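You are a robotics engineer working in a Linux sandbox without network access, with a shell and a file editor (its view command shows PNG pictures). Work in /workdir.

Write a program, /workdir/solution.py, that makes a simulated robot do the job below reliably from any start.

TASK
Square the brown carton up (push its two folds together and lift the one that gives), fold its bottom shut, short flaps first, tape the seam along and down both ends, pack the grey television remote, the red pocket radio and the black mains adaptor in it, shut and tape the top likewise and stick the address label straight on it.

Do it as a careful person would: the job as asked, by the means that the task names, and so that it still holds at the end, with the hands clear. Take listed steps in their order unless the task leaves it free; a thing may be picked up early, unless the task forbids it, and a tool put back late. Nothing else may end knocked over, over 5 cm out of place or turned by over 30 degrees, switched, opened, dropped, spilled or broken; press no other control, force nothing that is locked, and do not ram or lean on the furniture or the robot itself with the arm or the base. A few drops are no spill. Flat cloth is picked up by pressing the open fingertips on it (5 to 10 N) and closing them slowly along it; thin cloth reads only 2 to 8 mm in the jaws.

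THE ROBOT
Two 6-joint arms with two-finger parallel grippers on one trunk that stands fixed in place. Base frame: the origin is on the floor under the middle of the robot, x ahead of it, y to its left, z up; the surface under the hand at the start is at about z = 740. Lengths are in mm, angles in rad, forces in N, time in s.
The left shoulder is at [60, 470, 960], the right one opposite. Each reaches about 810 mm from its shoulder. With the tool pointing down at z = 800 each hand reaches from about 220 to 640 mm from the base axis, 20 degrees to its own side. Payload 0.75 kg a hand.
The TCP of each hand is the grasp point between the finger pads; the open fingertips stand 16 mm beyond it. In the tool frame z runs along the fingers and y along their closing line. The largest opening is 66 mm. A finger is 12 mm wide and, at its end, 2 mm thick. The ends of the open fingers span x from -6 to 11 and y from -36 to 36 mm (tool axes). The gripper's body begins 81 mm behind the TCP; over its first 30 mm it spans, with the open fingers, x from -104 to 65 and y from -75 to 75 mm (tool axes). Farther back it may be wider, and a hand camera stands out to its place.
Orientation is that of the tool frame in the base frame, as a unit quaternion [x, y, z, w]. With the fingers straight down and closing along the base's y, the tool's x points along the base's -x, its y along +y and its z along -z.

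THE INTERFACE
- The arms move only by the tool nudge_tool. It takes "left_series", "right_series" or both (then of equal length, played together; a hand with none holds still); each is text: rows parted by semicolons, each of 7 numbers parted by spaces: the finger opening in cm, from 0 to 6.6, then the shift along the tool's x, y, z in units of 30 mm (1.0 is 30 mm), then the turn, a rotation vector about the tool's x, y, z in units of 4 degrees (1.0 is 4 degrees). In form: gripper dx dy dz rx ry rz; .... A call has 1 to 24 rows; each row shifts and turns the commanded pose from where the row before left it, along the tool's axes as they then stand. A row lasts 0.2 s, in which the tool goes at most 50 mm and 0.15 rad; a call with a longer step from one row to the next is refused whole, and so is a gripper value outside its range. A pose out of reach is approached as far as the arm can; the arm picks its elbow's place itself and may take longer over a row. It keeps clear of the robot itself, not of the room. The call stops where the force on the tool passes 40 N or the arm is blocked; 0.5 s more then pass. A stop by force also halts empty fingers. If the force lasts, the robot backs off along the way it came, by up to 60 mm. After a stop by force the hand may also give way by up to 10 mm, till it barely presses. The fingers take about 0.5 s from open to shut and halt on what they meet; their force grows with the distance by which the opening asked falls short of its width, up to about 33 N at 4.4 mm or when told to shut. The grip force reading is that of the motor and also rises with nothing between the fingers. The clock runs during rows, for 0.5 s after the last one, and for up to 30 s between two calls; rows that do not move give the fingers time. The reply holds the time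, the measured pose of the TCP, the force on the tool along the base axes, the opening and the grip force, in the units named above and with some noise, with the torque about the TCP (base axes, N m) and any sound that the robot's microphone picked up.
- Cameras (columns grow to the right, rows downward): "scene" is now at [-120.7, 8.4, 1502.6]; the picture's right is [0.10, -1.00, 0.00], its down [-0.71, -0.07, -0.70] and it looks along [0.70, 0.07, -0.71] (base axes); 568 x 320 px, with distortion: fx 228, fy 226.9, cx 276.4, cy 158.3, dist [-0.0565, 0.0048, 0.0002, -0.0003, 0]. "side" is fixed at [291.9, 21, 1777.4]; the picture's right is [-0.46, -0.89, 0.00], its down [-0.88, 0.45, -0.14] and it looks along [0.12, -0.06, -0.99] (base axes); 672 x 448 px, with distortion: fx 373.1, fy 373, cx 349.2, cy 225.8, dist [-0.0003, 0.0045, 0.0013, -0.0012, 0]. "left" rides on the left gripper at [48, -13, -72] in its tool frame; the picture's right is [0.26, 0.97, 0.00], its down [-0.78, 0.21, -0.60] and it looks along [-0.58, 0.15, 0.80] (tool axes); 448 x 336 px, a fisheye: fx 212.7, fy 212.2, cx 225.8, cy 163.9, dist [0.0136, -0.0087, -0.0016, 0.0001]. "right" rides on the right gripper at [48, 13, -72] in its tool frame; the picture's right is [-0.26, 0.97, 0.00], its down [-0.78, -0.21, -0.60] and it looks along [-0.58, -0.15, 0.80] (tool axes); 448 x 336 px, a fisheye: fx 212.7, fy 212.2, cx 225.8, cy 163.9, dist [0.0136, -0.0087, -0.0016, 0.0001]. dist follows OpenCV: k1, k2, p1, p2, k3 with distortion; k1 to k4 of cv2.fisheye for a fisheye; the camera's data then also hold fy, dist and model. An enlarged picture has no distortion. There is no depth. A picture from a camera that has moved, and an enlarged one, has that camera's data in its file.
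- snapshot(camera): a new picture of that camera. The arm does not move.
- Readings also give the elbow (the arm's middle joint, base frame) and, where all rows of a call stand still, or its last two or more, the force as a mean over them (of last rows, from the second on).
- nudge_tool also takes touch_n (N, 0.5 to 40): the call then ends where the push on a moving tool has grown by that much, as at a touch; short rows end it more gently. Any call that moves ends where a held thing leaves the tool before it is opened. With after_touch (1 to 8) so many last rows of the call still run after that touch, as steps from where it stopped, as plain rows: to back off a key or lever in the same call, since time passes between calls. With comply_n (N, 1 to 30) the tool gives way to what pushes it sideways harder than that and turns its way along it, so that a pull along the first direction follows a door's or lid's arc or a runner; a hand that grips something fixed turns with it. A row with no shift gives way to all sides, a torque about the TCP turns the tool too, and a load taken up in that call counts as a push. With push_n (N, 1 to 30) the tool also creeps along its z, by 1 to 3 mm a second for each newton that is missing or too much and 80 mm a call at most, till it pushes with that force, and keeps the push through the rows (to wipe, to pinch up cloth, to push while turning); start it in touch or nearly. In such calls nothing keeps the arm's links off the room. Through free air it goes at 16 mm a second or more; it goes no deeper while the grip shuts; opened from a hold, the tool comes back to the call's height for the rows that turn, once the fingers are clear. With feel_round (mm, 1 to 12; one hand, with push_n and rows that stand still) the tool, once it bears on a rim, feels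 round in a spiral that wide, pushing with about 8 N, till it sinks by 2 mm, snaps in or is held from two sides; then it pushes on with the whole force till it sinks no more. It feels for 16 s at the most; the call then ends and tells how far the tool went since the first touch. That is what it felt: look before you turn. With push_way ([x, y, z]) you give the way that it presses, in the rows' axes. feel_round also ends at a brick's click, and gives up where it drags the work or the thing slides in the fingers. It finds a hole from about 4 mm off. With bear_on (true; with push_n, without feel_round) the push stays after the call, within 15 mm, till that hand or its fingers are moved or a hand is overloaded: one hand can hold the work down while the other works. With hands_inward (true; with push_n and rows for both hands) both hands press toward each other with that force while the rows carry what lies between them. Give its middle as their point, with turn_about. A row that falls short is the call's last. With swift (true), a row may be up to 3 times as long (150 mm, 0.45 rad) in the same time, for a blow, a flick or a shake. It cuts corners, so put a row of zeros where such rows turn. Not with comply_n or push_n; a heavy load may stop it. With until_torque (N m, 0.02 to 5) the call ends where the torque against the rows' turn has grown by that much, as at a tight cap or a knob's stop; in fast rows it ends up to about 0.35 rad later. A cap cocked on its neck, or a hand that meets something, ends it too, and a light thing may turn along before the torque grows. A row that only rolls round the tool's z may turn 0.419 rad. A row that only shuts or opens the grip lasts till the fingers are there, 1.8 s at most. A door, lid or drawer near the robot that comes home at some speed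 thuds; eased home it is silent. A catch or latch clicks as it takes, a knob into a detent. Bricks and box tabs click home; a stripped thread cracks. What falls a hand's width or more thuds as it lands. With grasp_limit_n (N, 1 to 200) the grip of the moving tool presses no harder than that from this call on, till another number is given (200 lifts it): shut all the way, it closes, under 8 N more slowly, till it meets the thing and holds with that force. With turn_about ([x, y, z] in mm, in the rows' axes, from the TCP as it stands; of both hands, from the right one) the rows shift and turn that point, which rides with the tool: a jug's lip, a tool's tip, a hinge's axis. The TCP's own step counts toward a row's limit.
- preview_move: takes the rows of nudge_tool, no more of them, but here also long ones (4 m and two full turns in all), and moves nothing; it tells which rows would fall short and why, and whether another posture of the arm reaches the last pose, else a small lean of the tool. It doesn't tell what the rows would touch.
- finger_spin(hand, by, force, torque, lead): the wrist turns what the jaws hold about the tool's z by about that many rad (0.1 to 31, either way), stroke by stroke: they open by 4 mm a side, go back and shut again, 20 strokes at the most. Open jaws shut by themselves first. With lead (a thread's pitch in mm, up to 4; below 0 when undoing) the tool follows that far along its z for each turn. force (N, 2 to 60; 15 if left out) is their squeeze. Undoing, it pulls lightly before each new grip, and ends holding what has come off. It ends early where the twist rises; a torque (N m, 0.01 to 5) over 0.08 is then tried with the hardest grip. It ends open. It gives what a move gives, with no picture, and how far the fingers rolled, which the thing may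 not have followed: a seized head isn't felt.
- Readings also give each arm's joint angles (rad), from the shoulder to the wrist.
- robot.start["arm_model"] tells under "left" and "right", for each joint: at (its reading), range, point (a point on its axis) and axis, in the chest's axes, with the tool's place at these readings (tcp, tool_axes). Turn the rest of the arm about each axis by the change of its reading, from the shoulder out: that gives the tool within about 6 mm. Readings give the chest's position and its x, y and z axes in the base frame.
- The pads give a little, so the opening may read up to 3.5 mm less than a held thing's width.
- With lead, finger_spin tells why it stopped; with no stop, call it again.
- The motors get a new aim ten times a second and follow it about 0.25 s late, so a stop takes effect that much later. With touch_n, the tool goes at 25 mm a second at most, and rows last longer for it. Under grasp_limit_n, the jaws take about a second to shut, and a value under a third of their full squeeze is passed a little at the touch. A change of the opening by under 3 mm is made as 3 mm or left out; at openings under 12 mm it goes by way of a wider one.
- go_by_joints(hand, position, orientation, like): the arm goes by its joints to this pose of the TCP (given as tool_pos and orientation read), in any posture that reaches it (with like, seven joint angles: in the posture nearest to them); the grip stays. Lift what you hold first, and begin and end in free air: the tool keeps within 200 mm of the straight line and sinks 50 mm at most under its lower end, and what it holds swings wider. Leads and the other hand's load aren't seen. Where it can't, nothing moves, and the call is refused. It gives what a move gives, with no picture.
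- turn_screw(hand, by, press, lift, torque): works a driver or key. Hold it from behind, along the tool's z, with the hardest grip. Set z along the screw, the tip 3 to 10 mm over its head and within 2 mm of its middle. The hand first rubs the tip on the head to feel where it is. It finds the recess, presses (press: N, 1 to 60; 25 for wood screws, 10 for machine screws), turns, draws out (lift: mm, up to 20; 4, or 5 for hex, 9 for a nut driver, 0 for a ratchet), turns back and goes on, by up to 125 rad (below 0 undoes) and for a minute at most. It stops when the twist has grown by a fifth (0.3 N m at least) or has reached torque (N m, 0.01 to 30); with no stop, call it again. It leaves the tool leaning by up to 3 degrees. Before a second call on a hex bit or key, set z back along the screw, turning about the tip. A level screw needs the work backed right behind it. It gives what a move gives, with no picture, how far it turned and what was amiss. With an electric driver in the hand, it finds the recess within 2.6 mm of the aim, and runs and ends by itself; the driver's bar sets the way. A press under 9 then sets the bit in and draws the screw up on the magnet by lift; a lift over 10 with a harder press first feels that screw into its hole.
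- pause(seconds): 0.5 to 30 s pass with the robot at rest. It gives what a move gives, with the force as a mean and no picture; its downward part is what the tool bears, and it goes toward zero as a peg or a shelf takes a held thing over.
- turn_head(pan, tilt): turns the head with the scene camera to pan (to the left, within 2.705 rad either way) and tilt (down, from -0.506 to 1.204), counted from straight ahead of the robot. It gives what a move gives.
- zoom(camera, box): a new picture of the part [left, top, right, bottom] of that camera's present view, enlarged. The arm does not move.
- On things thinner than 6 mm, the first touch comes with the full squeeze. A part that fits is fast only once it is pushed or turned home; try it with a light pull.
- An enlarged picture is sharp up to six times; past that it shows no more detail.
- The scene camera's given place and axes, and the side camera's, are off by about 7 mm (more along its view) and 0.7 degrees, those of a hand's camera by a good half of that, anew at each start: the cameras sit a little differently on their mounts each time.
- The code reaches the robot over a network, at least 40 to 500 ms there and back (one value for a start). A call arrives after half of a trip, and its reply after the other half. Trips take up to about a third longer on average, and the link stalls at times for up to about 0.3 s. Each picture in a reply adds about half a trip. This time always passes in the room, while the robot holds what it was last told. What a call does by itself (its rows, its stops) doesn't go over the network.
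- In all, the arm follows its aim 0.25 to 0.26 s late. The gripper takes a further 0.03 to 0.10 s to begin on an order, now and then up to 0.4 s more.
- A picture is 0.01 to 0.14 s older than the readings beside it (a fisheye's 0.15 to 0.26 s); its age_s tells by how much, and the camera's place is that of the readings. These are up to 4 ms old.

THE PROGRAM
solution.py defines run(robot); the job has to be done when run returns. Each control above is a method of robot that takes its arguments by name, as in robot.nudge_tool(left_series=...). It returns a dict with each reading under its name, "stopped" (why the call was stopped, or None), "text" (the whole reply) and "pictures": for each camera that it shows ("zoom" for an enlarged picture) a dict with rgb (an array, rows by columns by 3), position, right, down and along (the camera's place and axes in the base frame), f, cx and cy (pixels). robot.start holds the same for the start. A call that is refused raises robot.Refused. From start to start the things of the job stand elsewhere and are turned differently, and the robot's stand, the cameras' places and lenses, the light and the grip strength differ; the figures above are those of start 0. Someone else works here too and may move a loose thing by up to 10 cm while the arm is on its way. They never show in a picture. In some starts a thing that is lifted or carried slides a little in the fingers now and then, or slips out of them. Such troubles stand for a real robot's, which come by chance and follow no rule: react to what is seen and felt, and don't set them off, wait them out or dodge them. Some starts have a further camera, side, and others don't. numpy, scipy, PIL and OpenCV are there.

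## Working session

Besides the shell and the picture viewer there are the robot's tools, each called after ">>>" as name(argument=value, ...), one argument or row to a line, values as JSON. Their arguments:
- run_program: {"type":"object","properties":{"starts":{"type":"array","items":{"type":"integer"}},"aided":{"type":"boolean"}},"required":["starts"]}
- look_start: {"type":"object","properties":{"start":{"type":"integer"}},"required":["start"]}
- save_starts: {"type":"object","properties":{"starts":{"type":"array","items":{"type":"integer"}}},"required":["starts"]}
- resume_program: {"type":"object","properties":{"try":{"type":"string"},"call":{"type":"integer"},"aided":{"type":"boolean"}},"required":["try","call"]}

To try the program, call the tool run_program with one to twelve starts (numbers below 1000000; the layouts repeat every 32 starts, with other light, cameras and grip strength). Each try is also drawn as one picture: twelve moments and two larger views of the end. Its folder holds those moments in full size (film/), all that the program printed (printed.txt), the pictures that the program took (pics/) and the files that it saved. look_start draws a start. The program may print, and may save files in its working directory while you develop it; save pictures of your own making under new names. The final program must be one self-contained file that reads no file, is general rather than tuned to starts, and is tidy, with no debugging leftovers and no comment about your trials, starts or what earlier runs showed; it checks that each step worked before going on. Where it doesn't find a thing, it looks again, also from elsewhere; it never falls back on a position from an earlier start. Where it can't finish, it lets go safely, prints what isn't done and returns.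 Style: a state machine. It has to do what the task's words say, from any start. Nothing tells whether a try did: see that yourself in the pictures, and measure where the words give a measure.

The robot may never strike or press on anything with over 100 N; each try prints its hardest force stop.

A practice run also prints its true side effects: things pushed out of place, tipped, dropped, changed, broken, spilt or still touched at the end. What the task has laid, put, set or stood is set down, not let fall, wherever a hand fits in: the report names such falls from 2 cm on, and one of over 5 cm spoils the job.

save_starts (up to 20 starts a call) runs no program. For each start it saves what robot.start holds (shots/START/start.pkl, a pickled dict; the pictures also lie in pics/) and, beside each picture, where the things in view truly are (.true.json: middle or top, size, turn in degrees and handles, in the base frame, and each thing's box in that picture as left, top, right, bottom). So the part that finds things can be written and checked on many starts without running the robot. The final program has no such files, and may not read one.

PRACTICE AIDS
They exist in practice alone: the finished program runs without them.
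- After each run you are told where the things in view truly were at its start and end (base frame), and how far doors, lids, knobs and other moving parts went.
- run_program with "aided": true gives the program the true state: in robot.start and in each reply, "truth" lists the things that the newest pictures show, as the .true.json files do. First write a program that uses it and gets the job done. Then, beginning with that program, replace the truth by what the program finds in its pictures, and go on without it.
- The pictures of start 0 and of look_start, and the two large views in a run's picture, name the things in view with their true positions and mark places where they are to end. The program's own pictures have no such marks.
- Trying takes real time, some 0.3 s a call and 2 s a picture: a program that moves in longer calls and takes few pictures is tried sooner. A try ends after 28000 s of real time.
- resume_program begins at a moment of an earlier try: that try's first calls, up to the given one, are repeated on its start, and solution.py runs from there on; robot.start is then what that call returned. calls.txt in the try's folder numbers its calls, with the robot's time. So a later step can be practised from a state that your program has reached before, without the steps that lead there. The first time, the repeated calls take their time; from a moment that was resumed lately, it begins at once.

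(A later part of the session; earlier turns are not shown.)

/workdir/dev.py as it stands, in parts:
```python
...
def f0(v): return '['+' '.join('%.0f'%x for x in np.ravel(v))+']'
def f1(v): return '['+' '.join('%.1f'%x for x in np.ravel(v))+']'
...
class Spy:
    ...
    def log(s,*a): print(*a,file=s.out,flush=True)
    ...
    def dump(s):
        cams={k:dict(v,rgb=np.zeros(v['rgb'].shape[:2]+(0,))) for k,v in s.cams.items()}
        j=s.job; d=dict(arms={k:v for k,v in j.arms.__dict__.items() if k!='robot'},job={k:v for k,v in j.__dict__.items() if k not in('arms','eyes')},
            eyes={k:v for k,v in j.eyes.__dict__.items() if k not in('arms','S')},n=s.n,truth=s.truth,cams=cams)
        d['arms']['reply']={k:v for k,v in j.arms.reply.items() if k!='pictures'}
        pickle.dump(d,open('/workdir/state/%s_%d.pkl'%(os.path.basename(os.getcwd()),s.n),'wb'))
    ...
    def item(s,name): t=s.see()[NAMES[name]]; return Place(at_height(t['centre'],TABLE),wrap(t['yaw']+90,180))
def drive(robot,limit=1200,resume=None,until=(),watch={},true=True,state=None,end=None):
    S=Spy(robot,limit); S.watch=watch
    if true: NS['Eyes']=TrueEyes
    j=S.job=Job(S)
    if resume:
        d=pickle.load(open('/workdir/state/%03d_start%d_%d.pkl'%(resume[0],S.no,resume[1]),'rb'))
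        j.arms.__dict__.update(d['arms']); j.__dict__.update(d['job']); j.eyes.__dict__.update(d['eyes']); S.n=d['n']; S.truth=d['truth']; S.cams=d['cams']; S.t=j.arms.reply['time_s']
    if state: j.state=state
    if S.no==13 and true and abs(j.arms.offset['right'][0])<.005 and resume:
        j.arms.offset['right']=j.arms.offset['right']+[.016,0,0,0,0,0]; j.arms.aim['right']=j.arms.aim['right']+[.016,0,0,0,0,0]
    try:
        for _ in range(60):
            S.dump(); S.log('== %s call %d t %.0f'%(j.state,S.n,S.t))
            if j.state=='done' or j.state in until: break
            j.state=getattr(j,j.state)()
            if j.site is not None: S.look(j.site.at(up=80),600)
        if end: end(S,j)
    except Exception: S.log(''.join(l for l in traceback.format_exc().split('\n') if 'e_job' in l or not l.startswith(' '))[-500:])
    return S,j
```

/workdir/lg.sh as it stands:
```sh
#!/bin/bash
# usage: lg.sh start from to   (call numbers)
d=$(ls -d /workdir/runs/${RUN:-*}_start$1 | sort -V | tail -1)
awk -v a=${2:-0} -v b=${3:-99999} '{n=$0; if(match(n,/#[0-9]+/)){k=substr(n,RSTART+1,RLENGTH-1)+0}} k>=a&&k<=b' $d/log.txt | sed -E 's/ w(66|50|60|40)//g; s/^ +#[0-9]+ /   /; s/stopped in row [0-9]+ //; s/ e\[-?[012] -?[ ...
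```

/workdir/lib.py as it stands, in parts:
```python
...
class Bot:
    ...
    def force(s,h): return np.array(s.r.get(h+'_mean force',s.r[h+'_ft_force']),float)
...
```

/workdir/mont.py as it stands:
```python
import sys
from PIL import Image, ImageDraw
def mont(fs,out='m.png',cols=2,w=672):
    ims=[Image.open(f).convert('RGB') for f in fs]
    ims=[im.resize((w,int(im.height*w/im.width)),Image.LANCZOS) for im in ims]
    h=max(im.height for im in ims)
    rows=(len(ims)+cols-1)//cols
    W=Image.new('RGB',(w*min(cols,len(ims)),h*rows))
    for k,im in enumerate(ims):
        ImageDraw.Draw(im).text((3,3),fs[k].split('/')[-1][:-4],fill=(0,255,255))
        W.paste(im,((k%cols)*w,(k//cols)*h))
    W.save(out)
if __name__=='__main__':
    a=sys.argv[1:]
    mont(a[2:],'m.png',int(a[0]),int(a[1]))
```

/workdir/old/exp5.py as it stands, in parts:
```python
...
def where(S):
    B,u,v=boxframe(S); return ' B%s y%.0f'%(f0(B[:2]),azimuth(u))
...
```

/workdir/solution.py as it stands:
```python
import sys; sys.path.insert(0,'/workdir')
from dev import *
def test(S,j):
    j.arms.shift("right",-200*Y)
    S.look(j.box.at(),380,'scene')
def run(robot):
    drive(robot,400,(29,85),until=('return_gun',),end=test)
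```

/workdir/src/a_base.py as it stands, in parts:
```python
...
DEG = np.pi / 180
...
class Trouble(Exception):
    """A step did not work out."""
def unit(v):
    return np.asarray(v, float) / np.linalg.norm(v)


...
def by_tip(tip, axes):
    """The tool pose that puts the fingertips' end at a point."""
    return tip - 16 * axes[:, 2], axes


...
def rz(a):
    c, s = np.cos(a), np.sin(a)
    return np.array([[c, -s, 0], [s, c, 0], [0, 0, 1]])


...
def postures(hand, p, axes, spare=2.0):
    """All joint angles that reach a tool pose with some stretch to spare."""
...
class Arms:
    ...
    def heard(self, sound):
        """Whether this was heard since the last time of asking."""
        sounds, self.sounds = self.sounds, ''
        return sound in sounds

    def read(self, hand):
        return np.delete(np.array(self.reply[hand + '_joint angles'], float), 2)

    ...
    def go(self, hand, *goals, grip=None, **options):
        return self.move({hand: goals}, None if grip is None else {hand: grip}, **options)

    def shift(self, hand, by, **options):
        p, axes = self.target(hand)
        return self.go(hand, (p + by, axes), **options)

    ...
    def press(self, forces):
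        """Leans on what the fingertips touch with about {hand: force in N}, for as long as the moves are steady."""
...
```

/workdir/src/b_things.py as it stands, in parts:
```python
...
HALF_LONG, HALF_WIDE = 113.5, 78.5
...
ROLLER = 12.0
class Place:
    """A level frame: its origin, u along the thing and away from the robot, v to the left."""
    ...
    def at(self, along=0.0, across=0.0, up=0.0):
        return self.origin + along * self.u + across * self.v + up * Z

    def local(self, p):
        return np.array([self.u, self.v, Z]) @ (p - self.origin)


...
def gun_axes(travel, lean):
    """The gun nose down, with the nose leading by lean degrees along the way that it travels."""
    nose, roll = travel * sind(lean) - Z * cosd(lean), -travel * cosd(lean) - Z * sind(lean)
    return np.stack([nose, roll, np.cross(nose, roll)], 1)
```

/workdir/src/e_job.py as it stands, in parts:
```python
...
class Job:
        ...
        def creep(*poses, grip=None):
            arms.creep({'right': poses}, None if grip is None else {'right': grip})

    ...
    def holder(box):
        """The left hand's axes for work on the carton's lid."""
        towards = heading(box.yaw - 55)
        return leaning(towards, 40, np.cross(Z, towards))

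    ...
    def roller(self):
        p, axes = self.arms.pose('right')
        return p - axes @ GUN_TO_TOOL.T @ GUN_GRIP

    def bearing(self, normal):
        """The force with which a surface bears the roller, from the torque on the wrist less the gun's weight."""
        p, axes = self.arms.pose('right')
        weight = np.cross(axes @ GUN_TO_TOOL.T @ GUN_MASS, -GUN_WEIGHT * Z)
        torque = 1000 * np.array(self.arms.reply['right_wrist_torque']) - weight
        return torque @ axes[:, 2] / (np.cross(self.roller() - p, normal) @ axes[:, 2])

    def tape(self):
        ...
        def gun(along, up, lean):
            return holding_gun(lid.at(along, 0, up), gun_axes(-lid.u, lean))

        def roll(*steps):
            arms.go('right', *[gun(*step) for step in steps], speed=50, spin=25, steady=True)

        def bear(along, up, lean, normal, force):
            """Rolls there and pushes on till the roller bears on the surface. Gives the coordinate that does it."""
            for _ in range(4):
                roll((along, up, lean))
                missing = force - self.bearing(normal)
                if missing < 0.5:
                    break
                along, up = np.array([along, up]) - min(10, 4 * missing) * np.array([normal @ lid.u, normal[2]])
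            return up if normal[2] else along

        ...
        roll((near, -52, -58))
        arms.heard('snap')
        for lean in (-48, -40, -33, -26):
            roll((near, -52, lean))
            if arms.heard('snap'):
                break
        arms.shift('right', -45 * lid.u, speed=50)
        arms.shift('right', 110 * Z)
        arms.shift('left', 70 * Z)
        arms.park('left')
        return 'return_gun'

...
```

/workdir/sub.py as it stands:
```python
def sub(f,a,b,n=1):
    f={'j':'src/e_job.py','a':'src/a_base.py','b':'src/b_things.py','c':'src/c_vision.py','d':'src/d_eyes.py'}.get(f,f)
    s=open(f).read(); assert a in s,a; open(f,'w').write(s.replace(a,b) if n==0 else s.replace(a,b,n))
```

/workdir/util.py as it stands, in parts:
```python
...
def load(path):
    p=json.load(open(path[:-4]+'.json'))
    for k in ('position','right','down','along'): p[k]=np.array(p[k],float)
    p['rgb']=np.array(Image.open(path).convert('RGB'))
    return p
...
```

View /workdir/m.png

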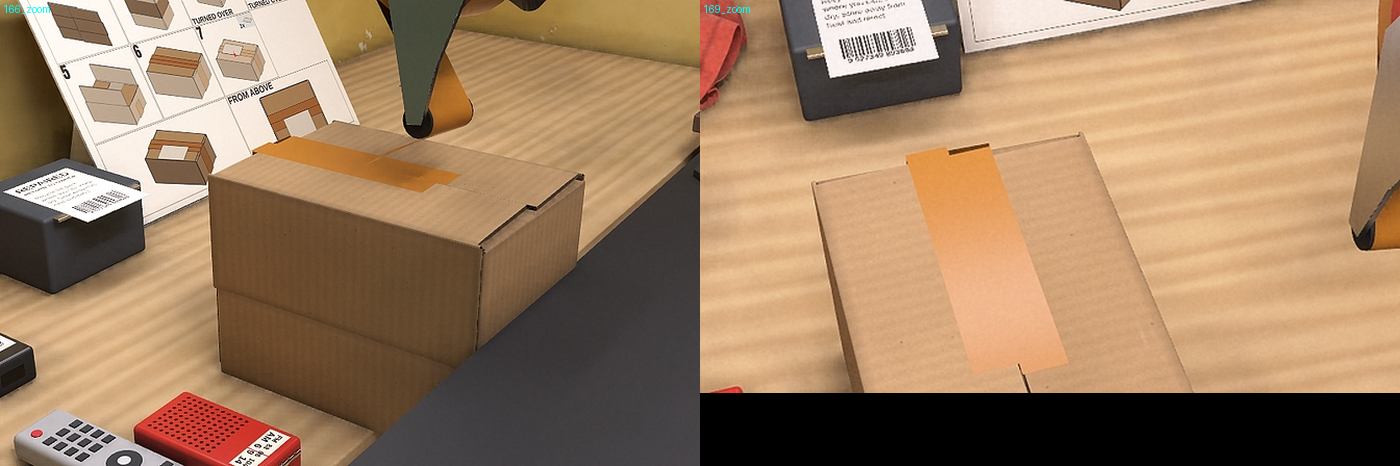

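```bash
cd /workdir && for d in runs/0{07,08,09,10,11,12,13,14,15}_*; do echo -n "$d: "; grep -oh "w[0-9.]*/[0-9]*" $d/log.txt 2>/dev/null | cut -d/ -f2 | sort -n | tail -1; done 2>/dev/null | tr '\n' ' '; cat > t.py <<'EOF'
from dev import *
for f in glob.glob('state/*.pkl'):
    d=pickle.load(open(f,'rb')); r=d['arms']['reply']
    if r['right_grip_force']>10: print(f,r['right_grip_force'],r['right_width'])
import itertools
for flip in (0,1):
  for tilt in (22,28,35,42):
    M=np.diag([-1.0,1,-1])@rot(Y,tilt)@(rot(Z,180) if flip else np.eye(3))
    for bx,by,yaw in ((325,-175,-10),(370,-175,-10),(400,-175,-10),(425,-175,-10),(370,-210,-10)):
        lid=Place([bx,by,911],yaw); out=[]
        def ok(al,up,lam,dz=0):
            G=gun_axes(-lid.u,lam); p=lid.at(al,0,up+dz)+G@GUN_GRIP; Q=postures('right',p,G@M); w=p-200*(G@M)[:,2]-SHOULDER['right']
            return Q,w
        far=[l for l in range(0,50,2) if ok(136,-50,l)[0] and ok(110,16,l)[0]]
        near=[l for l in range(-85,-30,2) if all(ok(-125,-55,l,dz)[0] for dz in (0,-72))]
        Q,w=ok(-125,-55,-62,-72); Q2,_=ok(136,-50,10)
        print(flip,tilt,bx,by,'far',far[-1:] ,'near',near[:1],'w',f0(w),[f1(q) for q in Q],[f1(q) for q in Q2])
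EOF
python t.py
```

```text
runs/007_start0: 0 runs/007_start1: 0 runs/007_start13: 0 runs/008_start1: 0 runs/008_start13: 2 runs/009_start22: 27 runs/009_start29: 2 runs/010_start13: 2 runs/010_start22: 27 runs/010_start26: 34 runs/010_start29: 3 runs/010_start4: 30 runs/011_start0: 0 runs/011_start19: 1 runs/011_start7: 24 runs/012_start0: 26 runs/012_start13: 26 runs/012_start29: 26 runs/013_start0: 6 runs/013_start13: 2 runs/013_start22: 6 runs/014_start0: runs/014_start13: runs/014_start22: runs/015_start13: runs/015_start22: state/027_151.pkl 32.9 20.1
state/026_151.pkl 33.4 20.0
state/022_139.pkl 33.2 20.1
state/025_157.pkl 33.4 20.0
state/022_146.pkl 32.8 20.1
state/023_149.pkl 33.2 26.0
state/025_152.pkl 33.0 20.0
state/030_start13_93.pkl 32.6 21.8
state/022_149.pkl 32.9 20.2
state/024_147.pkl 32.7 20.8
state/025_162.pkl 33.3 20.0
state/026_155.pkl 33.0 20.0
state/027_149.pkl 33.4 20.1
state/022_148.pkl 33.4 20.2
state/026_164.pkl 32.5 20.0
state/022_153.pkl 33.0 20.2
state/026_150.pkl 32.8 20.0
state/027_152.pkl 32.9 20.1
state/024_138.pkl 33.3 20.0
state/024_144.pkl 32.7 20.0
state/023_158.pkl 33.0 19.5
state/026_148.pkl 33.2 20.0
state/025_154.pkl 33.5 20.0
state/026_157.pkl 33.1 20.0
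state/023_145.pkl 32.9 24.6
state/023_137.pkl 33.0 20.1
state/029_start13_124.pkl 33.0 21.7
state/022_151.pkl 32.9 20.2
state/022_140.pkl 33.5 20.1
state/024_151.pkl 33.4 26.7
state/022_127.pkl 33.2 20.2
state/023_143.pkl 33.1 20.2
state/025_153.pkl 33.1 20.0
state/13_gun.pkl 33.5 20.2
state/024_137.pkl 33.2 20.0
state/026_146.pkl 33.4 20.0
state/027_153.pkl 33.1 20.1
state/034_start13_93.pkl 32.6 21.7
state/022_133.pkl 32.9 20.2
state/027_161.pkl 33.1 20.1
state/022_142.pkl 32.2 20.1
state/026_144.pkl 32.7 20.0
state/024_132.pkl 32.6 20.2
state/022_131.pkl 33.6 20.2
state/026_159.pkl 33.5 20.0
state/025_155.pkl 32.6 20.0
state/022_144.pkl 33.1 20.1
state/033_start13_128.pkl 32.2 21.7
state/027_147.pkl 32.7 20.0
state/023_147.pkl 33.3 26.1
state/030_start13_146.pkl 32.9 22.3
state/024_156.pkl 32.9 19.8
state/025_150.pkl 32.6 20.0
state/031_start13_93.pkl 32.6 21.8
state/024_136.pkl 33.8 20.0
state/024_130.pkl 32.9 20.2
state/027_156.pkl 33.0 20.1
state/025_146.pkl 32.7 20.0
state/026_154.pkl 33.3 20.0
state/024_149.pkl 33.0 26.9
state/024_159.pkl 33.4 19.8
state/024_129.pkl 32.9 20.2
state/027_148.pkl 32.9 20.0
state/024_143.pkl 32.8 20.0
state/022_129.pkl 32.9 20.2
state/023_139.pkl 32.7 20.1
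state/027_144.pkl 32.7 20.0
state/022_136.pkl 33.2 20.1
state/024_152.pkl 32.4 26.5
state/024_128.pkl 32.7 20.2
state/026_145.pkl 33.1 20.0
state/025_149.pkl 33.0 20.0
state/022_134.pkl 32.5 20.2
state/024_142.pkl 32.5 20.0
state/026_152.pkl 33.1 20.0
state/027_158.pkl 33.4 20.1
state/027_150.pkl 32.8 20.1
state/026_161.pkl 33.0 20.0
state/025_147.pkl 32.9 20.0
state/024_155.pkl 33.5 26.1
state/024_145.pkl 33.3 20.2
state/023_152.pkl 32.7 26.3
state/033_start13_93.pkl 32.6 21.7
state/029_start29_94.pkl 33.1 21.8
state/023_155.pkl 33.6 19.5
state/034_start13_135.pkl 32.7 21.7
state/024_131.pkl 33.6 20.2
state/022_141.pkl 32.7 20.1
state/026_156.pkl 32.5 20.0
state/023_148.pkl 33.2 25.9
state/024_148.pkl 32.5 22.6
state/024_153.pkl 32.5 26.3
state/022_135.pkl 32.6 20.1
state/025_145.pkl 33.2 20.0
state/027_154.pkl 33.3 20.1
state/032_start13_115.pkl 33.1 22.6
state/029_start29_127.pkl 33.2 21.8
state/023_151.pkl 33.7 26.2
state/022_145.pkl 33.1 20.1
state/027_146.pkl 33.1 20.0
state/024_135.pkl 33.3 20.1
state/025_159.pkl 33.5 20.0
state/027_145.pkl 33.0 20.0
state/024_133.pkl 32.9 20.4
state/026_153.pkl 33.1 20.0
state/022_128.pkl 32.7 20.2
state/023_144.pkl 33.0 20.8
state/022_132.pkl 32.6 20.2
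state/026_147.pkl 32.7 20.0
state/023_154.pkl 32.8 26.1
state/029_start13_93.pkl 32.4 21.7
state/025_148.pkl 32.9 20.0
state/026_149.pkl 33.5 20.0
state/023_142.pkl 32.9 20.1
state/024_141.pkl 33.6 20.0
state/024_134.pkl 33.1 20.1
state/022_130.pkl 32.9 20.2
0 22 325 -175 far [48] near [-85] w [18 157 -87] ['[1.5 0.6 2.7 2.8 2.0 -1.2]'] ['[0.2 0.6 1.8 2.1 1.5 0.9]', '[0.2 0.6 1.8 -1.0 -1.5 -2.2]']
0 22 370 -175 far [48] near [-85] w [63 157 -87] ['[1.2 0.6 2.7 2.6 1.9 -1.2]'] ['[0.2 0.7 1.5 2.1 1.5 1.0]', '[0.2 0.7 1.5 -1.0 -1.5 -2.1]']
0 22 400 -175 far [48] near [-85] w [93 157 -87] ['[1.0 0.6 2.7 2.4 1.8 -1.2]'] ['[0.2 0.8 1.4 2.1 1.4 1.1]', '[0.2 0.8 1.4 -1.0 -1.4 -2.1]']
0 22 425 -175 far [48] near [-85] w [118 157 -87] ['[0.9 0.6 2.6 2.3 1.8 -1.2]', '[0.9 0.6 2.6 -0.8 -1.8 2.0]'] ['[0.2 0.8 1.2 2.1 1.4 1.2]', '[0.2 0.8 1.2 -1.0 -1.4 -2.0]']
0 22 370 -210 far [48] near [-85] w [63 122 -87] ['[1.1 0.7 2.8 2.4 2.0 -1.3]'] ['[0.1 0.7 1.6 2.1 1.5 1.0]', '[0.1 0.7 1.6 -1.1 -1.5 -2.1]']
0 28 325 -175 far [48] near [-85] w [36 163 -96] ['[1.4 0.7 2.7 2.6 2.0 -1.2]'] ['[0.2 0.6 1.8 2.2 1.6 0.9]', '[0.2 0.6 1.8 -0.9 -1.6 -2.3]']
0 28 370 -175 far [48] near [-85] w [81 163 -96] ['[1.1 0.7 2.6 2.4 1.9 -1.2]'] ['[0.2 0.7 1.5 2.2 1.5 1.0]', '[0.2 0.7 1.5 -0.9 -1.5 -2.2]']
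0 28 400 -175 far [48] near [-85] w [111 163 -96] ['[1.0 0.7 2.6 2.3 1.9 -1.2]'] ['[0.2 0.8 1.4 2.2 1.5 1.0]', '[0.2 0.8 1.4 -0.9 -1.5 -2.1]']
0 28 425 -175 far [48] near [-85] w [136 163 -96] ['[0.9 0.6 2.5 2.2 1.8 -1.2]', '[0.9 0.6 2.5 -1.0 -1.8 2.0]'] ['[0.2 0.9 1.2 2.2 1.5 1.1]', '[0.2 0.9 1.2 -0.9 -1.5 -2.0]']
0 28 370 -210 far [48] near [-85] w [81 128 -96] ['[1.0 0.7 2.7 2.2 2.0 -1.4]'] ['[0.1 0.7 1.6 2.2 1.6 1.0]', '[0.1 0.7 1.6 -1.0 -1.6 -2.2]']
0 35 325 -175 far [48] near [-85] w [56 173 -106] ['[1.3 0.7 2.6 2.4 2.0 -1.3]'] ['[0.3 0.7 1.7 2.4 1.7 0.8]', '[0.3 0.7 1.7 -0.8 -1.7 -2.3]']
0 35 370 -175 far [48] near [-85] w [101 173 -106] ['[1.0 0.7 2.6 2.2 1.9 -1.3]'] ['[0.2 0.8 1.5 2.3 1.6 0.9]', '[0.2 0.8 1.5 -0.8 -1.6 -2.2]']
0 35 400 -175 far [48] near [-85] w [131 173 -106] ['[0.9 0.7 2.5 2.1 1.9 -1.2]'] ['[0.2 0.8 1.4 2.3 1.6 1.0]', '[0.2 0.8 1.4 -0.8 -1.6 -2.1]']
0 35 425 -175 far [48] near [-85] w [156 173 -106] ['[0.8 0.7 2.5 2.0 1.8 -1.2]'] ['[0.2 0.9 1.2 2.3 1.5 1.1]', '[0.2 0.9 1.2 -0.8 -1.5 -2.1]']
0 35 370 -210 far [48] near [-85] w [101 138 -106] ['[0.9 0.7 2.7 2.1 2.0 -1.4]'] ['[0.2 0.7 1.6 2.3 1.7 0.9]', '[0.2 0.7 1.6 -0.8 -1.7 -2.2]']
0 42 325 -175 far [48] near [-85] w [75 185 -115] ['[1.2 0.7 2.6 2.2 2.0 -1.3]'] ['[0.3 0.7 1.7 2.5 1.8 0.8]', '[0.3 0.7 1.7 -0.7 -1.8 -2.3]']
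0 42 370 -175 far [48] near [-85] w [120 185 -115] ['[1.0 0.7 2.5 2.0 1.9 -1.3]'] ['[0.3 0.8 1.5 2.5 1.7 0.9]', '[0.3 0.8 1.5 -0.7 -1.7 -2.2]']
0 42 400 -175 far [48] near [-85] w [150 185 -115] ['[0.9 0.7 2.4 2.0 1.9 -1.2]'] ['[0.2 0.9 1.3 2.5 1.6 1.0]', '[0.2 0.9 1.3 -0.7 -1.6 -2.2]']
0 42 425 -175 far [48] near [-85] w [175 185 -115] ['[0.8 0.7 2.4 1.9 1.9 -1.2]'] ['[0.2 1.0 1.2 2.5 1.6 1.0]', '[0.2 1.0 1.2 -0.7 -1.6 -2.1]']
0 42 370 -210 far [48] near [-85] w [120 150 -115] ['[0.9 0.7 2.6 1.9 2.0 -1.4]'] ['[0.2 0.8 1.5 2.4 1.8 0.9]', '[0.2 0.8 1.5 -0.7 -1.8 -2.2]']
1 22 325 -175 far [48] near [-85] w [18 157 -87] ['[1.5 0.6 2.7 2.8 2.0 2.0]'] ['[0.2 0.6 1.8 2.1 1.5 -2.2]', '[0.2 0.6 1.8 -1.0 -1.5 0.9]']
1 22 370 -175 far [48] near [-85] w [63 157 -87] ['[1.2 0.6 2.7 2.6 1.9 1.9]'] ['[0.2 0.7 1.5 2.1 1.5 -2.1]', '[0.2 0.7 1.5 -1.0 -1.5 1.0]']
1 22 400 -175 far [48] near [-85] w [93 157 -87] ['[1.0 0.6 2.7 2.4 1.8 1.9]'] ['[0.2 0.8 1.4 2.1 1.4 -2.1]', '[0.2 0.8 1.4 -1.0 -1.4 1.1]']
1 22 425 -175 far [48] near [-85] w [118 157 -87] ['[0.9 0.6 2.6 2.3 1.8 2.0]', '[0.9 0.6 2.6 -0.8 -1.8 -1.2]'] ['[0.2 0.8 1.2 2.1 1.4 -2.0]', '[0.2 0.8 1.2 -1.0 -1.4 1.2]']
1 22 370 -210 far [48] near [-85] w [63 122 -87] ['[1.1 0.7 2.8 2.4 2.0 1.8]'] ['[0.1 0.7 1.6 2.1 1.5 -2.1]', '[0.1 0.7 1.6 -1.1 -1.5 1.0]']
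1 28 325 -175 far [48] near [-85] w [36 163 -96] ['[1.4 0.7 2.7 2.6 2.0 1.9]'] ['[0.2 0.6 1.8 2.2 1.6 -2.3]', '[0.2 0.6 1.8 -0.9 -1.6 0.9]']
1 28 370 -175 far [48] near [-85] w [81 163 -96] ['[1.1 0.7 2.6 2.4 1.9 1.9]'] ['[0.2 0.7 1.5 2.2 1.5 -2.2]', '[0.2 0.7 1.5 -0.9 -1.5 1.0]']
1 28 400 -175 far [48] near [-85] w [111 163 -96] ['[1.0 0.7 2.6 2.3 1.9 1.9]'] ['[0.2 0.8 1.4 2.2 1.5 -2.1]', '[0.2 0.8 1.4 -0.9 -1.5 1.0]']
1 28 425 -175 far [48] near [-85] w [136 163 -96] ['[0.9 0.6 2.5 2.2 1.8 2.0]', '[0.9 0.6 2.5 -1.0 -1.8 -1.2]'] ['[0.2 0.9 1.2 2.2 1.5 -2.0]', '[0.2 0.9 1.2 -0.9 -1.5 1.1]']
1 28 370 -210 far [48] near [-85] w [81 128 -96] ['[1.0 0.7 2.7 2.2 2.0 1.8]'] ['[0.1 0.7 1.6 2.2 1.6 -2.2]', '[0.1 0.7 1.6 -1.0 -1.6 1.0]']
1 35 325 -175 far [48] near [-85] w [56 173 -106] ['[1.3 0.7 2.6 2.4 2.0 1.8]'] ['[0.3 0.7 1.7 2.4 1.7 -2.3]', '[0.3 0.7 1.7 -0.8 -1.7 0.8]']
1 35 370 -175 far [48] near [-85] w [101 173 -106] ['[1.0 0.7 2.6 2.2 1.9 1.9]'] ['[0.2 0.8 1.5 2.3 1.6 -2.2]', '[0.2 0.8 1.5 -0.8 -1.6 0.9]']
1 35 400 -175 far [48] near [-85] w [131 173 -106] ['[0.9 0.7 2.5 2.1 1.9 1.9]'] ['[0.2 0.8 1.4 2.3 1.6 -2.1]', '[0.2 0.8 1.4 -0.8 -1.6 1.0]']
1 35 425 -175 far [48] near [-85] w [156 173 -106] ['[0.8 0.7 2.5 2.0 1.8 2.0]'] ['[0.2 0.9 1.2 2.3 1.5 -2.1]', '[0.2 0.9 1.2 -0.8 -1.5 1.1]']
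1 35 370 -210 far [48] near [-85] w [101 138 -106] ['[0.9 0.7 2.7 2.1 2.0 1.8]'] ['[0.2 0.7 1.6 2.3 1.7 -2.2]', '[0.2 0.7 1.6 -0.8 -1.7 0.9]']
1 42 325 -175 far [48] near [-85] w [75 185 -115] ['[1.2 0.7 2.6 2.2 2.0 1.8]'] ['[0.3 0.7 1.7 2.5 1.8 -2.3]', '[0.3 0.7 1.7 -0.7 -1.8 0.8]']
1 42 370 -175 far [48] near [-85] w [120 185 -115] ['[1.0 0.7 2.5 2.0 1.9 1.9]'] ['[0.3 0.8 1.5 2.5 1.7 -2.2]', '[0.3 0.8 1.5 -0.7 -1.7 0.9]']
1 42 400 -175 far [48] near [-85] w [150 185 -115] ['[0.9 0.7 2.4 2.0 1.9 1.9]'] ['[0.2 0.9 1.3 2.5 1.6 -2.2]', '[0.2 0.9 1.3 -0.7 -1.6 1.0]']
1 42 425 -175 far [48] near [-85] w [175 185 -115] ['[0.8 0.7 2.4 1.9 1.9 2.0]'] ['[0.2 1.0 1.2 2.5 1.6 -2.1]', '[0.2 1.0 1.2 -0.7 -1.6 1.0]']
1 42 370 -210 far [48] near [-85] w [120 150 -115] ['[0.9 0.7 2.6 1.9 2.0 1.8]'] ['[0.2 0.8 1.5 2.4 1.8 -2.2]', '[0.2 0.8 1.5 -0.7 -1.8 0.9]']
```

```bash
cd /workdir && python mont.py 2 900 shots/0/pics/*side.png shots/13/pics/*side.png shots/22/pics/*side.png shots/13/pics/*scene.png
```

```text
(no output)
```

View /workdir/m.png

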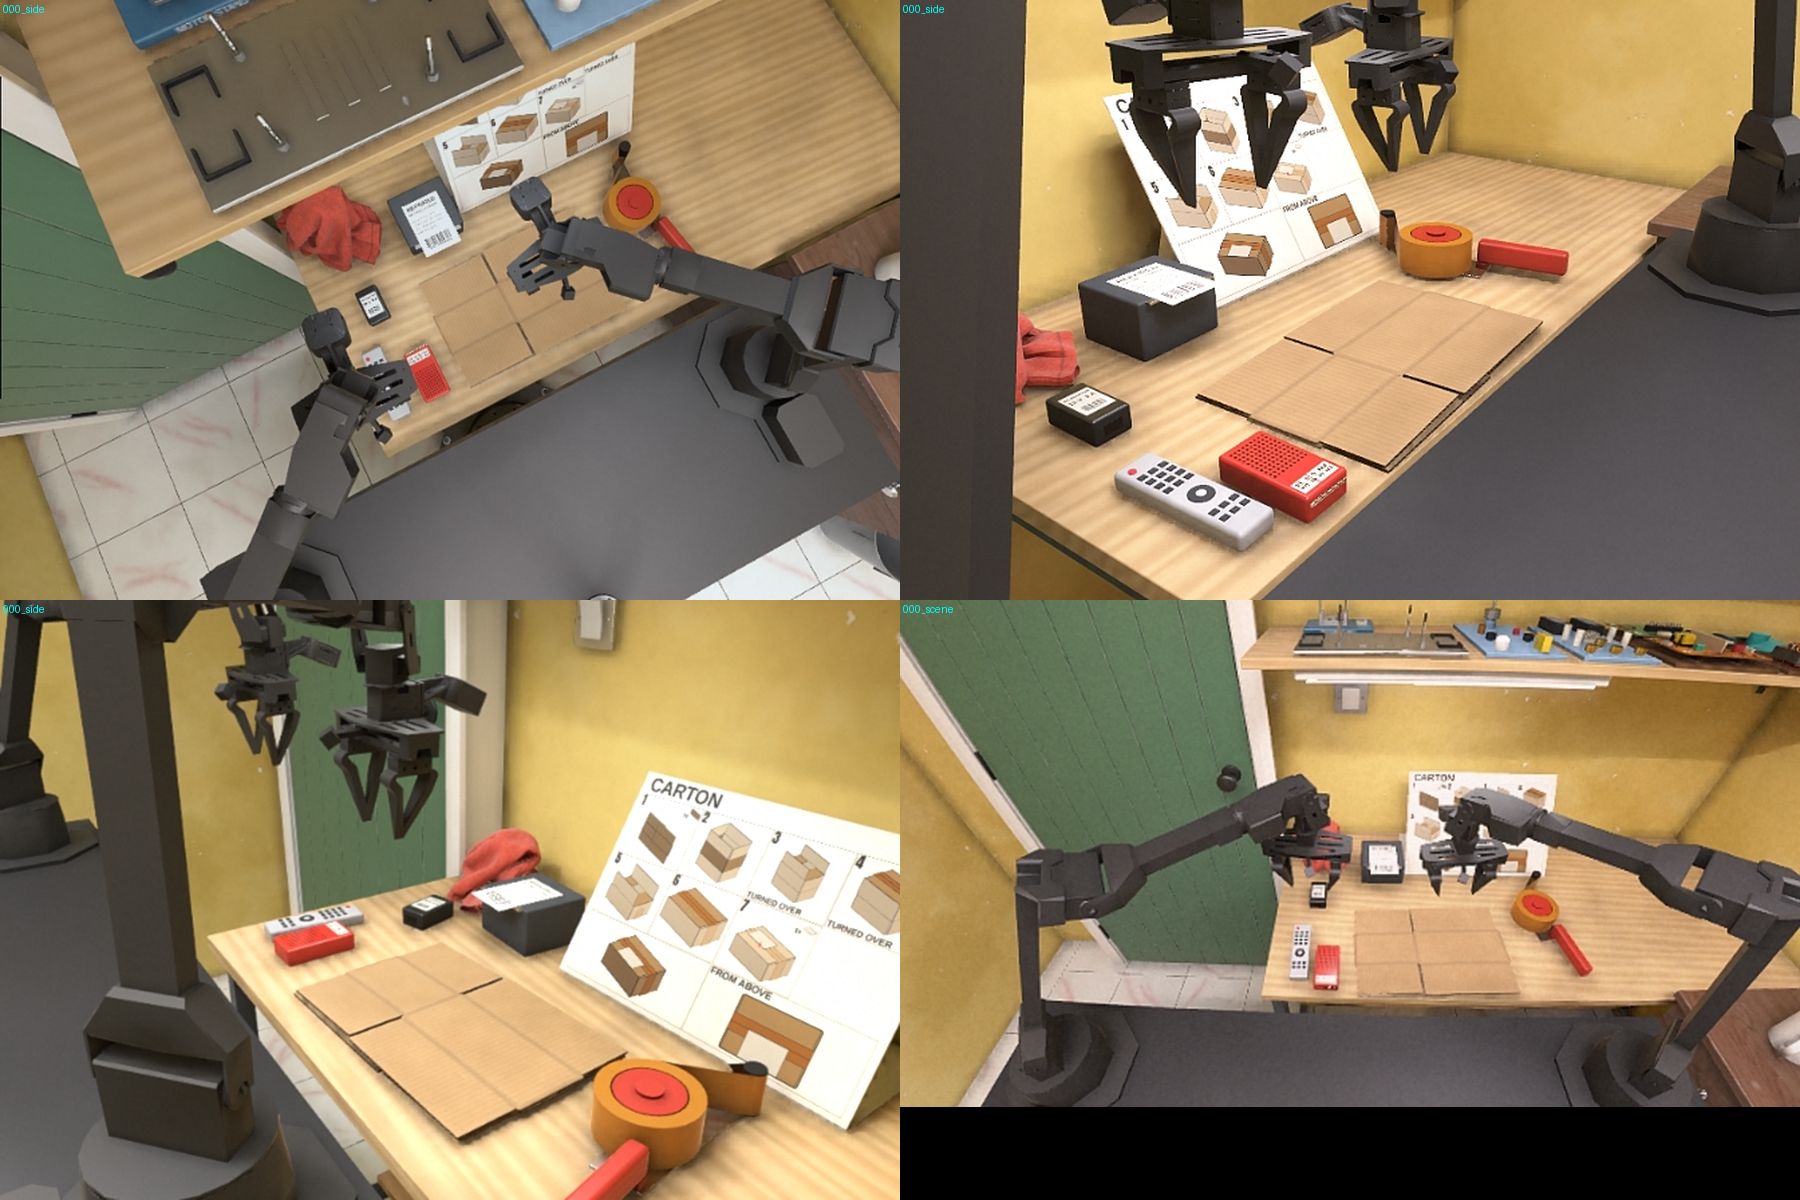

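```bash
cd /workdir && cat > t.py <<'EOF'
from sub import sub
s=open('src/e_job.py').read()
a=s.index("        def bear(along"); b=s.index("        arms.shift('left', 70 * Z)")
s=s[:a]+'''        def where():
            return lid.local(self.roller())[::2]

        def bear(spot, lean, normal, way, force, most):
            """Rolls to a spot and pushes on along a way till the roller bears with that force. Gives the new spot."""
            roll((*spot, lean))
            for _ in range(4):
                step = min(10, most, 6 * (force - self.bearing(normal)))
                if step < 2:
                    break
                spot, most = spot + step * unit(way), most - step
                roll((*spot, lean))
            return spot

        out = HALF_LONG + ROLLER
        arms.go('right', gun(out + 28, 70, 15), gun(out + 22, -40, 15))
        arms.creep({'right': [gun(out + 10, -50, 15)]})
        far = bear((out - 22, -50), 15, lid.u, (-1, 0), 4, 18)[0]
        roll((far, -8, 15), (far, 20, 15))
        roll((min(far, 92) - 4, 20, 15))
        top = bear((min(far, 92) - 4, 0), 15, Z, (0, -1), 5, 10)[1]
        top = bear((60, top), 15, Z, (0, -1), 5, 6)[1]
        if where()[1] < 0:
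            raise Trouble('the roller is not on the lid')
        roll((35, top, 12))
        axes = self.holder(box)
        arms.shift('left', 45 * Z)
        arms.go('left', by_tip(lid.at(25, 58, 45), axes), by_tip(lid.at(25, 58, 14), axes), grip=20)
        arms.creep({'left': [by_tip(lid.at(25, 58, 2), axes)]})
        arms.press({'left': -16 * Z})
        roll((-15, top, -15))
        top = bear((-55, top), -40, Z, (0, -1), 5, 10)[1]
        top = bear((-90, top), -48, Z, (0, -1), 5, 6)[1]
        roll((-out + 2, top, -52))
        roll((-out - 6, top - 2, -56), (-out - 4, -18, -58))
        spot = bear((14 - out, -12), -58, -lid.u, (1, 0.5), 4.2, 22)

        def depth():
            """The gun gives in the jaws, so that the roller sits lower by as much as the wall holds it back."""
            along, up = where()
            return up - 1.3 * max(0, along + out)

        for _ in range(2):
            spot = spot + np.array([0, max(-45, -60 - depth())])
            roll((*spot, -58))
        pivot = np.array([-out, -60])
        arms.heard('snap')
        for tilt in (10, 18, 25, 32):
            turned = pivot + rz(-tilt * DEG)[:2, :2] @ (spot - pivot)
            roll((*turned, tilt - 58))
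            if arms.heard('snap'):
                break
        roll((-out - 12, -55, tilt - 58))
        arms.shift('right', 110 * Z)
'''+s[b:]
open('src/e_job.py','w').write(s)
EOF
python t.py
```

```text
(no output)
```

>>> resume_program(
  try="034_start13",
  call=93,
  aided=true,
)

```text
start 13: the program ran to its end; ended at 191 s after 7 calls; force stops 0; side effects: parcel back bottom is still touched; parcel front bottom is still touched; picture: runs/035_start13/film.png
truly, at the start (base frame, mm): brown carton middle [383.0, -131.0, 742.0], turned -88.0 degrees; grey television remote middle [367.0, 111.0, 750.0], turned -88.0 degrees; brown carton inside top [343.0, -132.0, 818.0], turned -88.0 degrees; red pocket radio middle [323.0, 44.0, 754.0], turned 89.0 degrees; black mains adaptor middle [545.0, 80.0, 755.0], turned -90.0 degrees; address label middle [629.0, -100.0, 815.0], turned -90.0 degrees; brown carton back wall middle [388.0, -280.0, 751.0], turned to 178.0 degrees (shut 90.0, open 0.0); brown carton back bottom flap middle [304.0, -283.0, 751.0], turned to 0.0 degrees (shut 90.0, open 0.0); brown carton front bottom flap middle [299.0, -133.0, 742.0], turned to 0.0 degrees (shut 90.0, open 0.0); brown carton left wall middle [381.0, -96.0, 748.0], turned to 2.0 degrees (shut 90.0, open 0.0); brown carton back top flap middle [471.0, -278.0, 751.0], turned to 0.0 degrees (shut 90.0, open 0.0); brown carton right bottom flap middle [309.0, -318.0, 744.0], turned to -0.0 degrees (shut 90.0, open 0.0); brown carton left bottom flap middle [302.0, -98.0, 748.0], turned to 0.0 degrees (shut 90.0, open 0.0); brown carton front top flap middle [466.0, -128.0, 742.0], turned to 0.0 degrees (shut 90.0, open 0.0); brown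 carton left top flap middle [461.0, -93.0, 748.0], turned to 0.0 degrees (shut 90.0, open 0.0); label feeder middle [655.0, -100.0, 777.0], turned -90.0 degrees
truly, at the end (base frame, mm): brown carton middle [371.0, -81.0, 861.0], turned 172.0 degrees; grey television remote middle [367.0, 111.0, 750.0], turned -88.0 degrees; brown carton inside top [360.0, -157.0, 901.0], turned 172.0 degrees; red pocket radio middle [321.0, 58.0, 754.0], turned 92.0 degrees; black mains adaptor middle [545.0, 80.0, 755.0], turned -90.0 degrees; address label middle [629.0, -100.0, 815.0], turned -90.0 degrees; brown carton right bottom flap middle [290.0, -146.0, 903.0], turned to 90.2 degrees (shut 90.0, open 0.0); brown carton right wall middle [252.0, -142.0, 861.0], turned to 91.8 degrees (shut 90.0, open 0.0); brown carton front bottom flap middle [366.0, -119.0, 907.0], turned to 90.3 degrees (shut 90.0, open 0.0); brown carton back bottom flap middle [359.0, -196.0, 907.0], turned to 90.3 degrees (shut 90.0, open 0.0); brown carton back wall middle [354.0, -234.0, 861.0], turned to 88.2 degrees (shut 90.0, open 0.0); brown carton right top flap middle [252.0, -142.0, 781.0], turned to 0.1 degrees (shut 90.0, open 0.0); brown carton front top flap middle [371.0, -84.0, 778.0], turned to 3.1 degrees (shut 90.0, open 0.0); brown carton left top flap middle [473.0, -174.0, 782.0], turned to -0.0 degrees (shut 90.0, open 0.0); steel test chassis middle [630.0, -50.0, 1391.0], turned -90.0 degrees; label feeder middle [655.0, -100.0, 777.0], turned -90.0 degrees
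truly, parts that move: brown carton back wall turns from 90 (shut) to 0 (open) degrees: 178 at the start, 88.2 to 178 on the way, 88.2 at the end; brown carton back bottom flap turns from 90 (shut) to 0 (open) degrees: 0 at the start, 0 to 90.3 on the way, 90.3 at the end; brown carton front bottom flap turns from 90 (shut) to 0 (open) degrees: 0 at the start, 0 to 90.3 on the way, 90.3 at the end; brown carton left wall turns from 90 (shut) to 0 (open) degrees: 2 at the start, 2 to 91.8 on the way, 91.8 at the end; brown carton back top flap turns from 90 (shut) to 0 (open) degrees: 0 at the start, -1.1 to 0 on the way, -1.1 at the end; brown carton right bottom flap turns from 90 (shut) to 0 (open) degrees: -0 at the start, -0 to 90.2 on the way, 90.2 at the end; brown carton left bottom flap turns from 90 (shut) to 0 (open) degrees: 0 at the start, 0 to 90.2 on the way, 90.2 at the end; brown carton front top flap turns from 90 (shut) to 0 (open) degrees: 0 at the start, 0 to 3.1 on the way, 3.1 at the end
```

```bash
cd /workdir && sed -n '84,96p' runs/034_start13/calls.txt | cut -c1-100; cat > t.py <<'EOF'
from sub import sub
s=open('dev.py').read()
a=s.index("    if resume:"); b=s.index("        j.arms.__dict__.update")
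s=s[:a]+'''    if robot.start.get('time_s',0)>0:
        for f in sorted(glob.glob('/workdir/state/*_start%d_*.pkl'%S.no),reverse=True):
            d=pickle.load(open(f,'rb'))
            if abs(d['t']-robot.start['time_s'])<.05 if 't' in d else abs(d['arms']['reply']['time_s']-robot.start['time_s'])<3 and np.allclose(d['arms']['reply']['right_joint angles']+d['arms']['reply']['left_joint angles'],robot.start['right_joint angles']+robot.start['left_joint angles'],atol=.01): break
        else: raise SystemExit('no state')
        S.log('resumed',f)
'''+s[b:]
s=s.replace("n=s.n,truth=s.truth","n=s.n,t=s.t,truth=s.truth")
s='\n'.join(l for l in s.split('\n') if '.016' not in l and "S.no==13" not in l)
s=s.replace("resume=None,","")
open('dev.py','w').write(s)
EOF
python t.py; rm state/035* state/0[23][0-9]_[0-9]*.pkl; sed -i 's/(29,85),//' solution.py; ls state
```

```text
84 158.6 s nudge_tool
85 158.8 s zoom
86 159.1 s snapshot
87 161.4 s nudge_tool
88 162.5 s nudge_tool
89 163.8 s nudge_tool
90 165.7 s nudge_tool
91 171.2 s nudge_tool
92 173.5 s nudge_tool
93 173.7 s zoom
94 173.9 s snapshot
95 177.5 s nudge_tool
96 178.4 s nudge_tool
029_start13_0.pkl
029_start13_124.pkl
029_start13_133.pkl
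029_start13_21.pkl
029_start13_33.pkl
029_start13_7.pkl
029_start13_70.pkl
029_start13_85.pkl
029_start13_93.pkl
029_start22_0.pkl
029_start29_0.pkl
029_start29_127.pkl
029_start29_136.pkl
029_start29_21.pkl
029_start29_33.pkl
029_start29_7.pkl
029_start29_70.pkl
029_start29_86.pkl
029_start29_94.pkl
030_start13_146.pkl
030_start13_154.pkl
030_start13_85.pkl
030_start13_93.pkl
031_start13_93.pkl
032_start13_115.pkl
032_start13_85.pkl
033_start13_128.pkl
033_start13_85.pkl
033_start13_93.pkl
034_start13_135.pkl
034_start13_85.pkl
034_start13_93.pkl
0_sq.pkl
0_stood.pkl
13_gun.pkl
13_long.pkl
13_short.pkl
13_sq.pkl
13_stood.pkl
22_sq.pkl
22_stood.pkl
```

>>> resume_program(
  try="034_start13",
  call=93,
  aided=true,
)

```text
start 13: the program ran to its end; ended at 222 s after 30 calls; force stops 0; side effects: parcel gun is still touched; picture: runs/036_start13/film.png
truly, at the start (base frame, mm): brown carton middle [383.0, -131.0, 742.0], turned -88.0 degrees; grey television remote middle [367.0, 111.0, 750.0], turned -88.0 degrees; brown carton inside top [343.0, -132.0, 818.0], turned -88.0 degrees; red pocket radio middle [323.0, 44.0, 754.0], turned 89.0 degrees; black mains adaptor middle [545.0, 80.0, 755.0], turned -90.0 degrees; address label middle [629.0, -100.0, 815.0], turned -90.0 degrees; brown carton back wall middle [388.0, -280.0, 751.0], turned to 178.0 degrees (shut 90.0, open 0.0); brown carton back bottom flap middle [304.0, -283.0, 751.0], turned to 0.0 degrees (shut 90.0, open 0.0); brown carton front bottom flap middle [299.0, -133.0, 742.0], turned to 0.0 degrees (shut 90.0, open 0.0); brown carton left wall middle [381.0, -96.0, 748.0], turned to 2.0 degrees (shut 90.0, open 0.0); brown carton back top flap middle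 [471.0, -278.0, 751.0], turned to 0.0 degrees (shut 90.0, open 0.0); brown carton right bottom flap middle [309.0, -318.0, 744.0], turned to -0.0 degrees (shut 90.0, open 0.0); brown carton left bottom flap middle [302.0, -98.0, 748.0], turned to 0.0 degrees (shut 90.0, open 0.0); brown carton front top flap middle [466.0, -128.0, 742.0], turned to 0.0 degrees (shut 90.0, open 0.0); brown carton left top flap middle [461.0, -93.0, 748.0], turned to 0.0 degrees (shut 90.0, open 0.0); label feeder middle [655.0, -100.0, 777.0], turned -90.0 degrees
truly, at the end (base frame, mm): brown carton middle [370.0, -79.0, 861.0], turned 172.0 degrees; grey television remote middle [367.0, 111.0, 750.0], turned -88.0 degrees; brown carton inside top [359.0, -155.0, 901.0], turned 172.0 degrees; red pocket radio middle [321.0, 58.0, 754.0], turned 92.0 degrees; black mains adaptor middle [545.0, 80.0, 755.0], turned -90.0 degrees; address label middle [629.0, -100.0, 815.0], turned -90.0 degrees; red tape gun middle [151.0, -123.0, 1089.0], turned -8.0 degrees; brown carton right bottom flap middle [289.0, -144.0, 903.0], turned to 90.0 degrees (shut 90.0, open 0.0); brown carton right wall middle [251.0, -140.0, 861.0], turned to 91.8 degrees (shut 90.0, open 0.0); brown carton front bottom flap middle [365.0, -116.0, 907.0], turned to 90.3 degrees (shut 90.0, open 0.0); brown carton back bottom flap middle [359.0, -194.0, 907.0], turned to 90.2 degrees (shut 90.0, open 0.0); brown carton right top flap middle [251.0, -140.0, 782.0], turned to 0.1 degrees (shut 90.0, open 0.0); brown carton front top flap middle [370.0, -79.0, 778.0], turned to 1.5 degrees (shut 90.0, open 0.0)
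truly, parts that move: brown carton back wall turns from 90 (shut) to 0 (open) degrees: 178 at the start, 88.2 to 178 on the way, 88.2 at the end; brown carton back bottom flap turns from 90 (shut) to 0 (open) degrees: 0 at the start, 0 to 90.4 on the way, 90.2 at the end; brown carton front bottom flap turns from 90 (shut) to 0 (open) degrees: 0 at the start, 0 to 90.3 on the way, 90.3 at the end; brown carton left wall turns from 90 (shut) to 0 (open) degrees: 2 at the start, 2 to 2 on the way, 2 at the end; brown carton back top flap turns from 90 (shut) to 0 (open) degrees: 0 at the start, -1.2 to 0.7 on the way, -0.8 at the end; brown carton right bottom flap turns from 90 (shut) to 0 (open) degrees: -0 at the start, -0 to 90.3 on the way, 90 at the end; brown carton left bottom flap turns from 90 (shut) to 0 (open) degrees: 0 at the start, 0 to 0 on the way, 0 at the end; brown carton front top flap turns from 90 (shut) to 0 (open) degrees: 0 at the start, 0 to 3.3 on the way, 1.5 at the end
```

```bash
cd /workdir && ./lg.sh 13 | cut -c1-150; python mont.py 2 700 $(ls runs/036_start13/pics/*zoom.png | tail -2)
```

```text
resumed /workdir/state/034_start13_93.pkl
== tape call 93 t 174
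#95 tape:225 gun[-3 4 -4] a0 T-0.01 d12 |R[144 -1 -50] e[-2 2 -11] F[4 1 1] w22 || in[360 -158 901] y-8 sq92 ft3
#96 tape:226 gun[-3 4 -4] a0 T-0.02 d-0 |R[134 0 -56] e[2 2 -8] F[21 4 -13] w22
#97 tape:227 gun[-1 13 -4] a2 T-0.66 d35 |R[116 -2 -51] e[7 -5 1] F[23 4 -11] w22
   heard: rip
#98 tape:228 gun[-1 7 -5] a1 T-0.04 d-3 |R[105 -1 20] e[4 1 -1] F[3 -0 -12] w22 || in[360 -157 901] y-8 sq92 ft3
#99 tape:229 gun[-1 8 -5] a1 T0.02 d4 |R[90 1 19] e[3 1 -2] F[19 4 -8] w22
   heard: snap, rip
#100 tape:230 gun[-2 7 -4] a1 T0.22 d-16 |R[87 2 11] e[1 -0 10] F[4 2 6] w22
#101 tape:230 gun[-3 1 -4] a-1 T0.56 d-37 |R[87 3 9] e[3 -2 17] F[1 0 9] w22
   heard: rip
#102 tape:231 gun[-3 -1 -3] a-1 T0.59 d-38 |R[61 2 8] e[4 -4 16] F[15 4 -0] w22
   heard: rip
#103 tape:234 gun[-4 -2 -3] a-2 T0.54 d-36 |R[35 2 7] e[4 -3 15] F[15 4 -0] w22
#104 tape:236 |L[291 -155 952] e[1 -1 -8] F[0 1 -8] || in[360 -158 901] y-8 sq92 ft3
#105 tape:237 |L[395 -101 926] e[2 3 1] F[1 -4 5] w20
#106 tape:238 |L[394 -104 916] e[1 -0 3] F[-2 5 8] w20 || in[360 -160 901] y-8 sq92
#107 tape:239 |L[395 -103 915] F[14 -18 23] w20 || in[360 -159 901] y-8 sq92 ft2
   heard: rip, rip
#108 tape:240 gun[-1 -2 -1] a-1 T-0.20 d7 |R[-8 5 10] e[1 -4 20] F[11 4 3] w22 || in[360 -158 901] y-8 sq92 ft3
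   heard: rip
#109 tape:241 gun[1 4 -1] a1 T-0.47 d24 |R[-46 4 7] e[3 -0 14] F[10 6 -0] w22
   heard: rip
#110 tape:242 gun[2 5 -2] a1 T-0.62 d30 |R[-81 7 8] e[3 1 14] F[9 8 -3] w22 || in[360 -157 901] y-8 sq92 ft3
   heard: rip
#111 tape:243 gun[2 3 -1] a1 T0.21 d-14 |R[-122 7 2] e[3 3 13] F[4 3 1] w22
#112 tape:244 gun[2 2 -2] a1 T0.34 d-27 |R[-131 4 -17] e[3 4 6] F[-2 2 5] w22
#113 tape:245 gun[0 -7 -2] a-2 T0.69 d-38 |R[-121 3 -15] e[-3 3 4] F[-8 -1 -19] w22
   heard: rip
#114 tape:245 gun[-0 -12 -2] a-3 T0.75 d-43 |R[-117 3 -13] e[-3 3 4] F[-7 0 -18] w22
#115 tape:245 gun[-1 -16 -2] a-4 T0.77 d-48 |R[-114 4 -11] e[-3 3 4] F[-7 -1 -18] w23
#116 tape:254 gun[-1 -17 -2] a-5 T0.87 d-67 |R[-114 4 -44] e[-1 3 6] F[-3 4 5] w23
#117 tape:254 gun[-2 -18 -2] a-5 T0.89 d-69 |R[-113 3 -45] e[-0 3 6] F[-4 3 4] w23
   heard: snap
#118 tape:259 gun[-1 -19 -1] a-5 T0.75 d-41 |R[-111 5 -50] e[-2 3 2] F[-7 -2 -14] w23
#119 tape:262 gun[-2 -19 -1] a-6 T0.32 d-22 |R[-139 4 -54] e[3 4 4] F[4 4 6] w23
#120 tape:263 gun[-2 -20 -3] a-6 T0.28 d-14 |R[-142 -1 50] e[-2 2 -4] F[-2 -0 -11] w23
#121 tape:264 |L[395 -101 980] e[2 3 -6] F[-1 1 -8] w20 || in[359 -155 901] y-8 sq92
#122 tape:265 |L[330 400 1057] F[11 -4 4]
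== return_gun call 123 t 222
Traceback (most recent call last):job.Trouble: the right hand does not reach [ 100. -314. 1125.]
```

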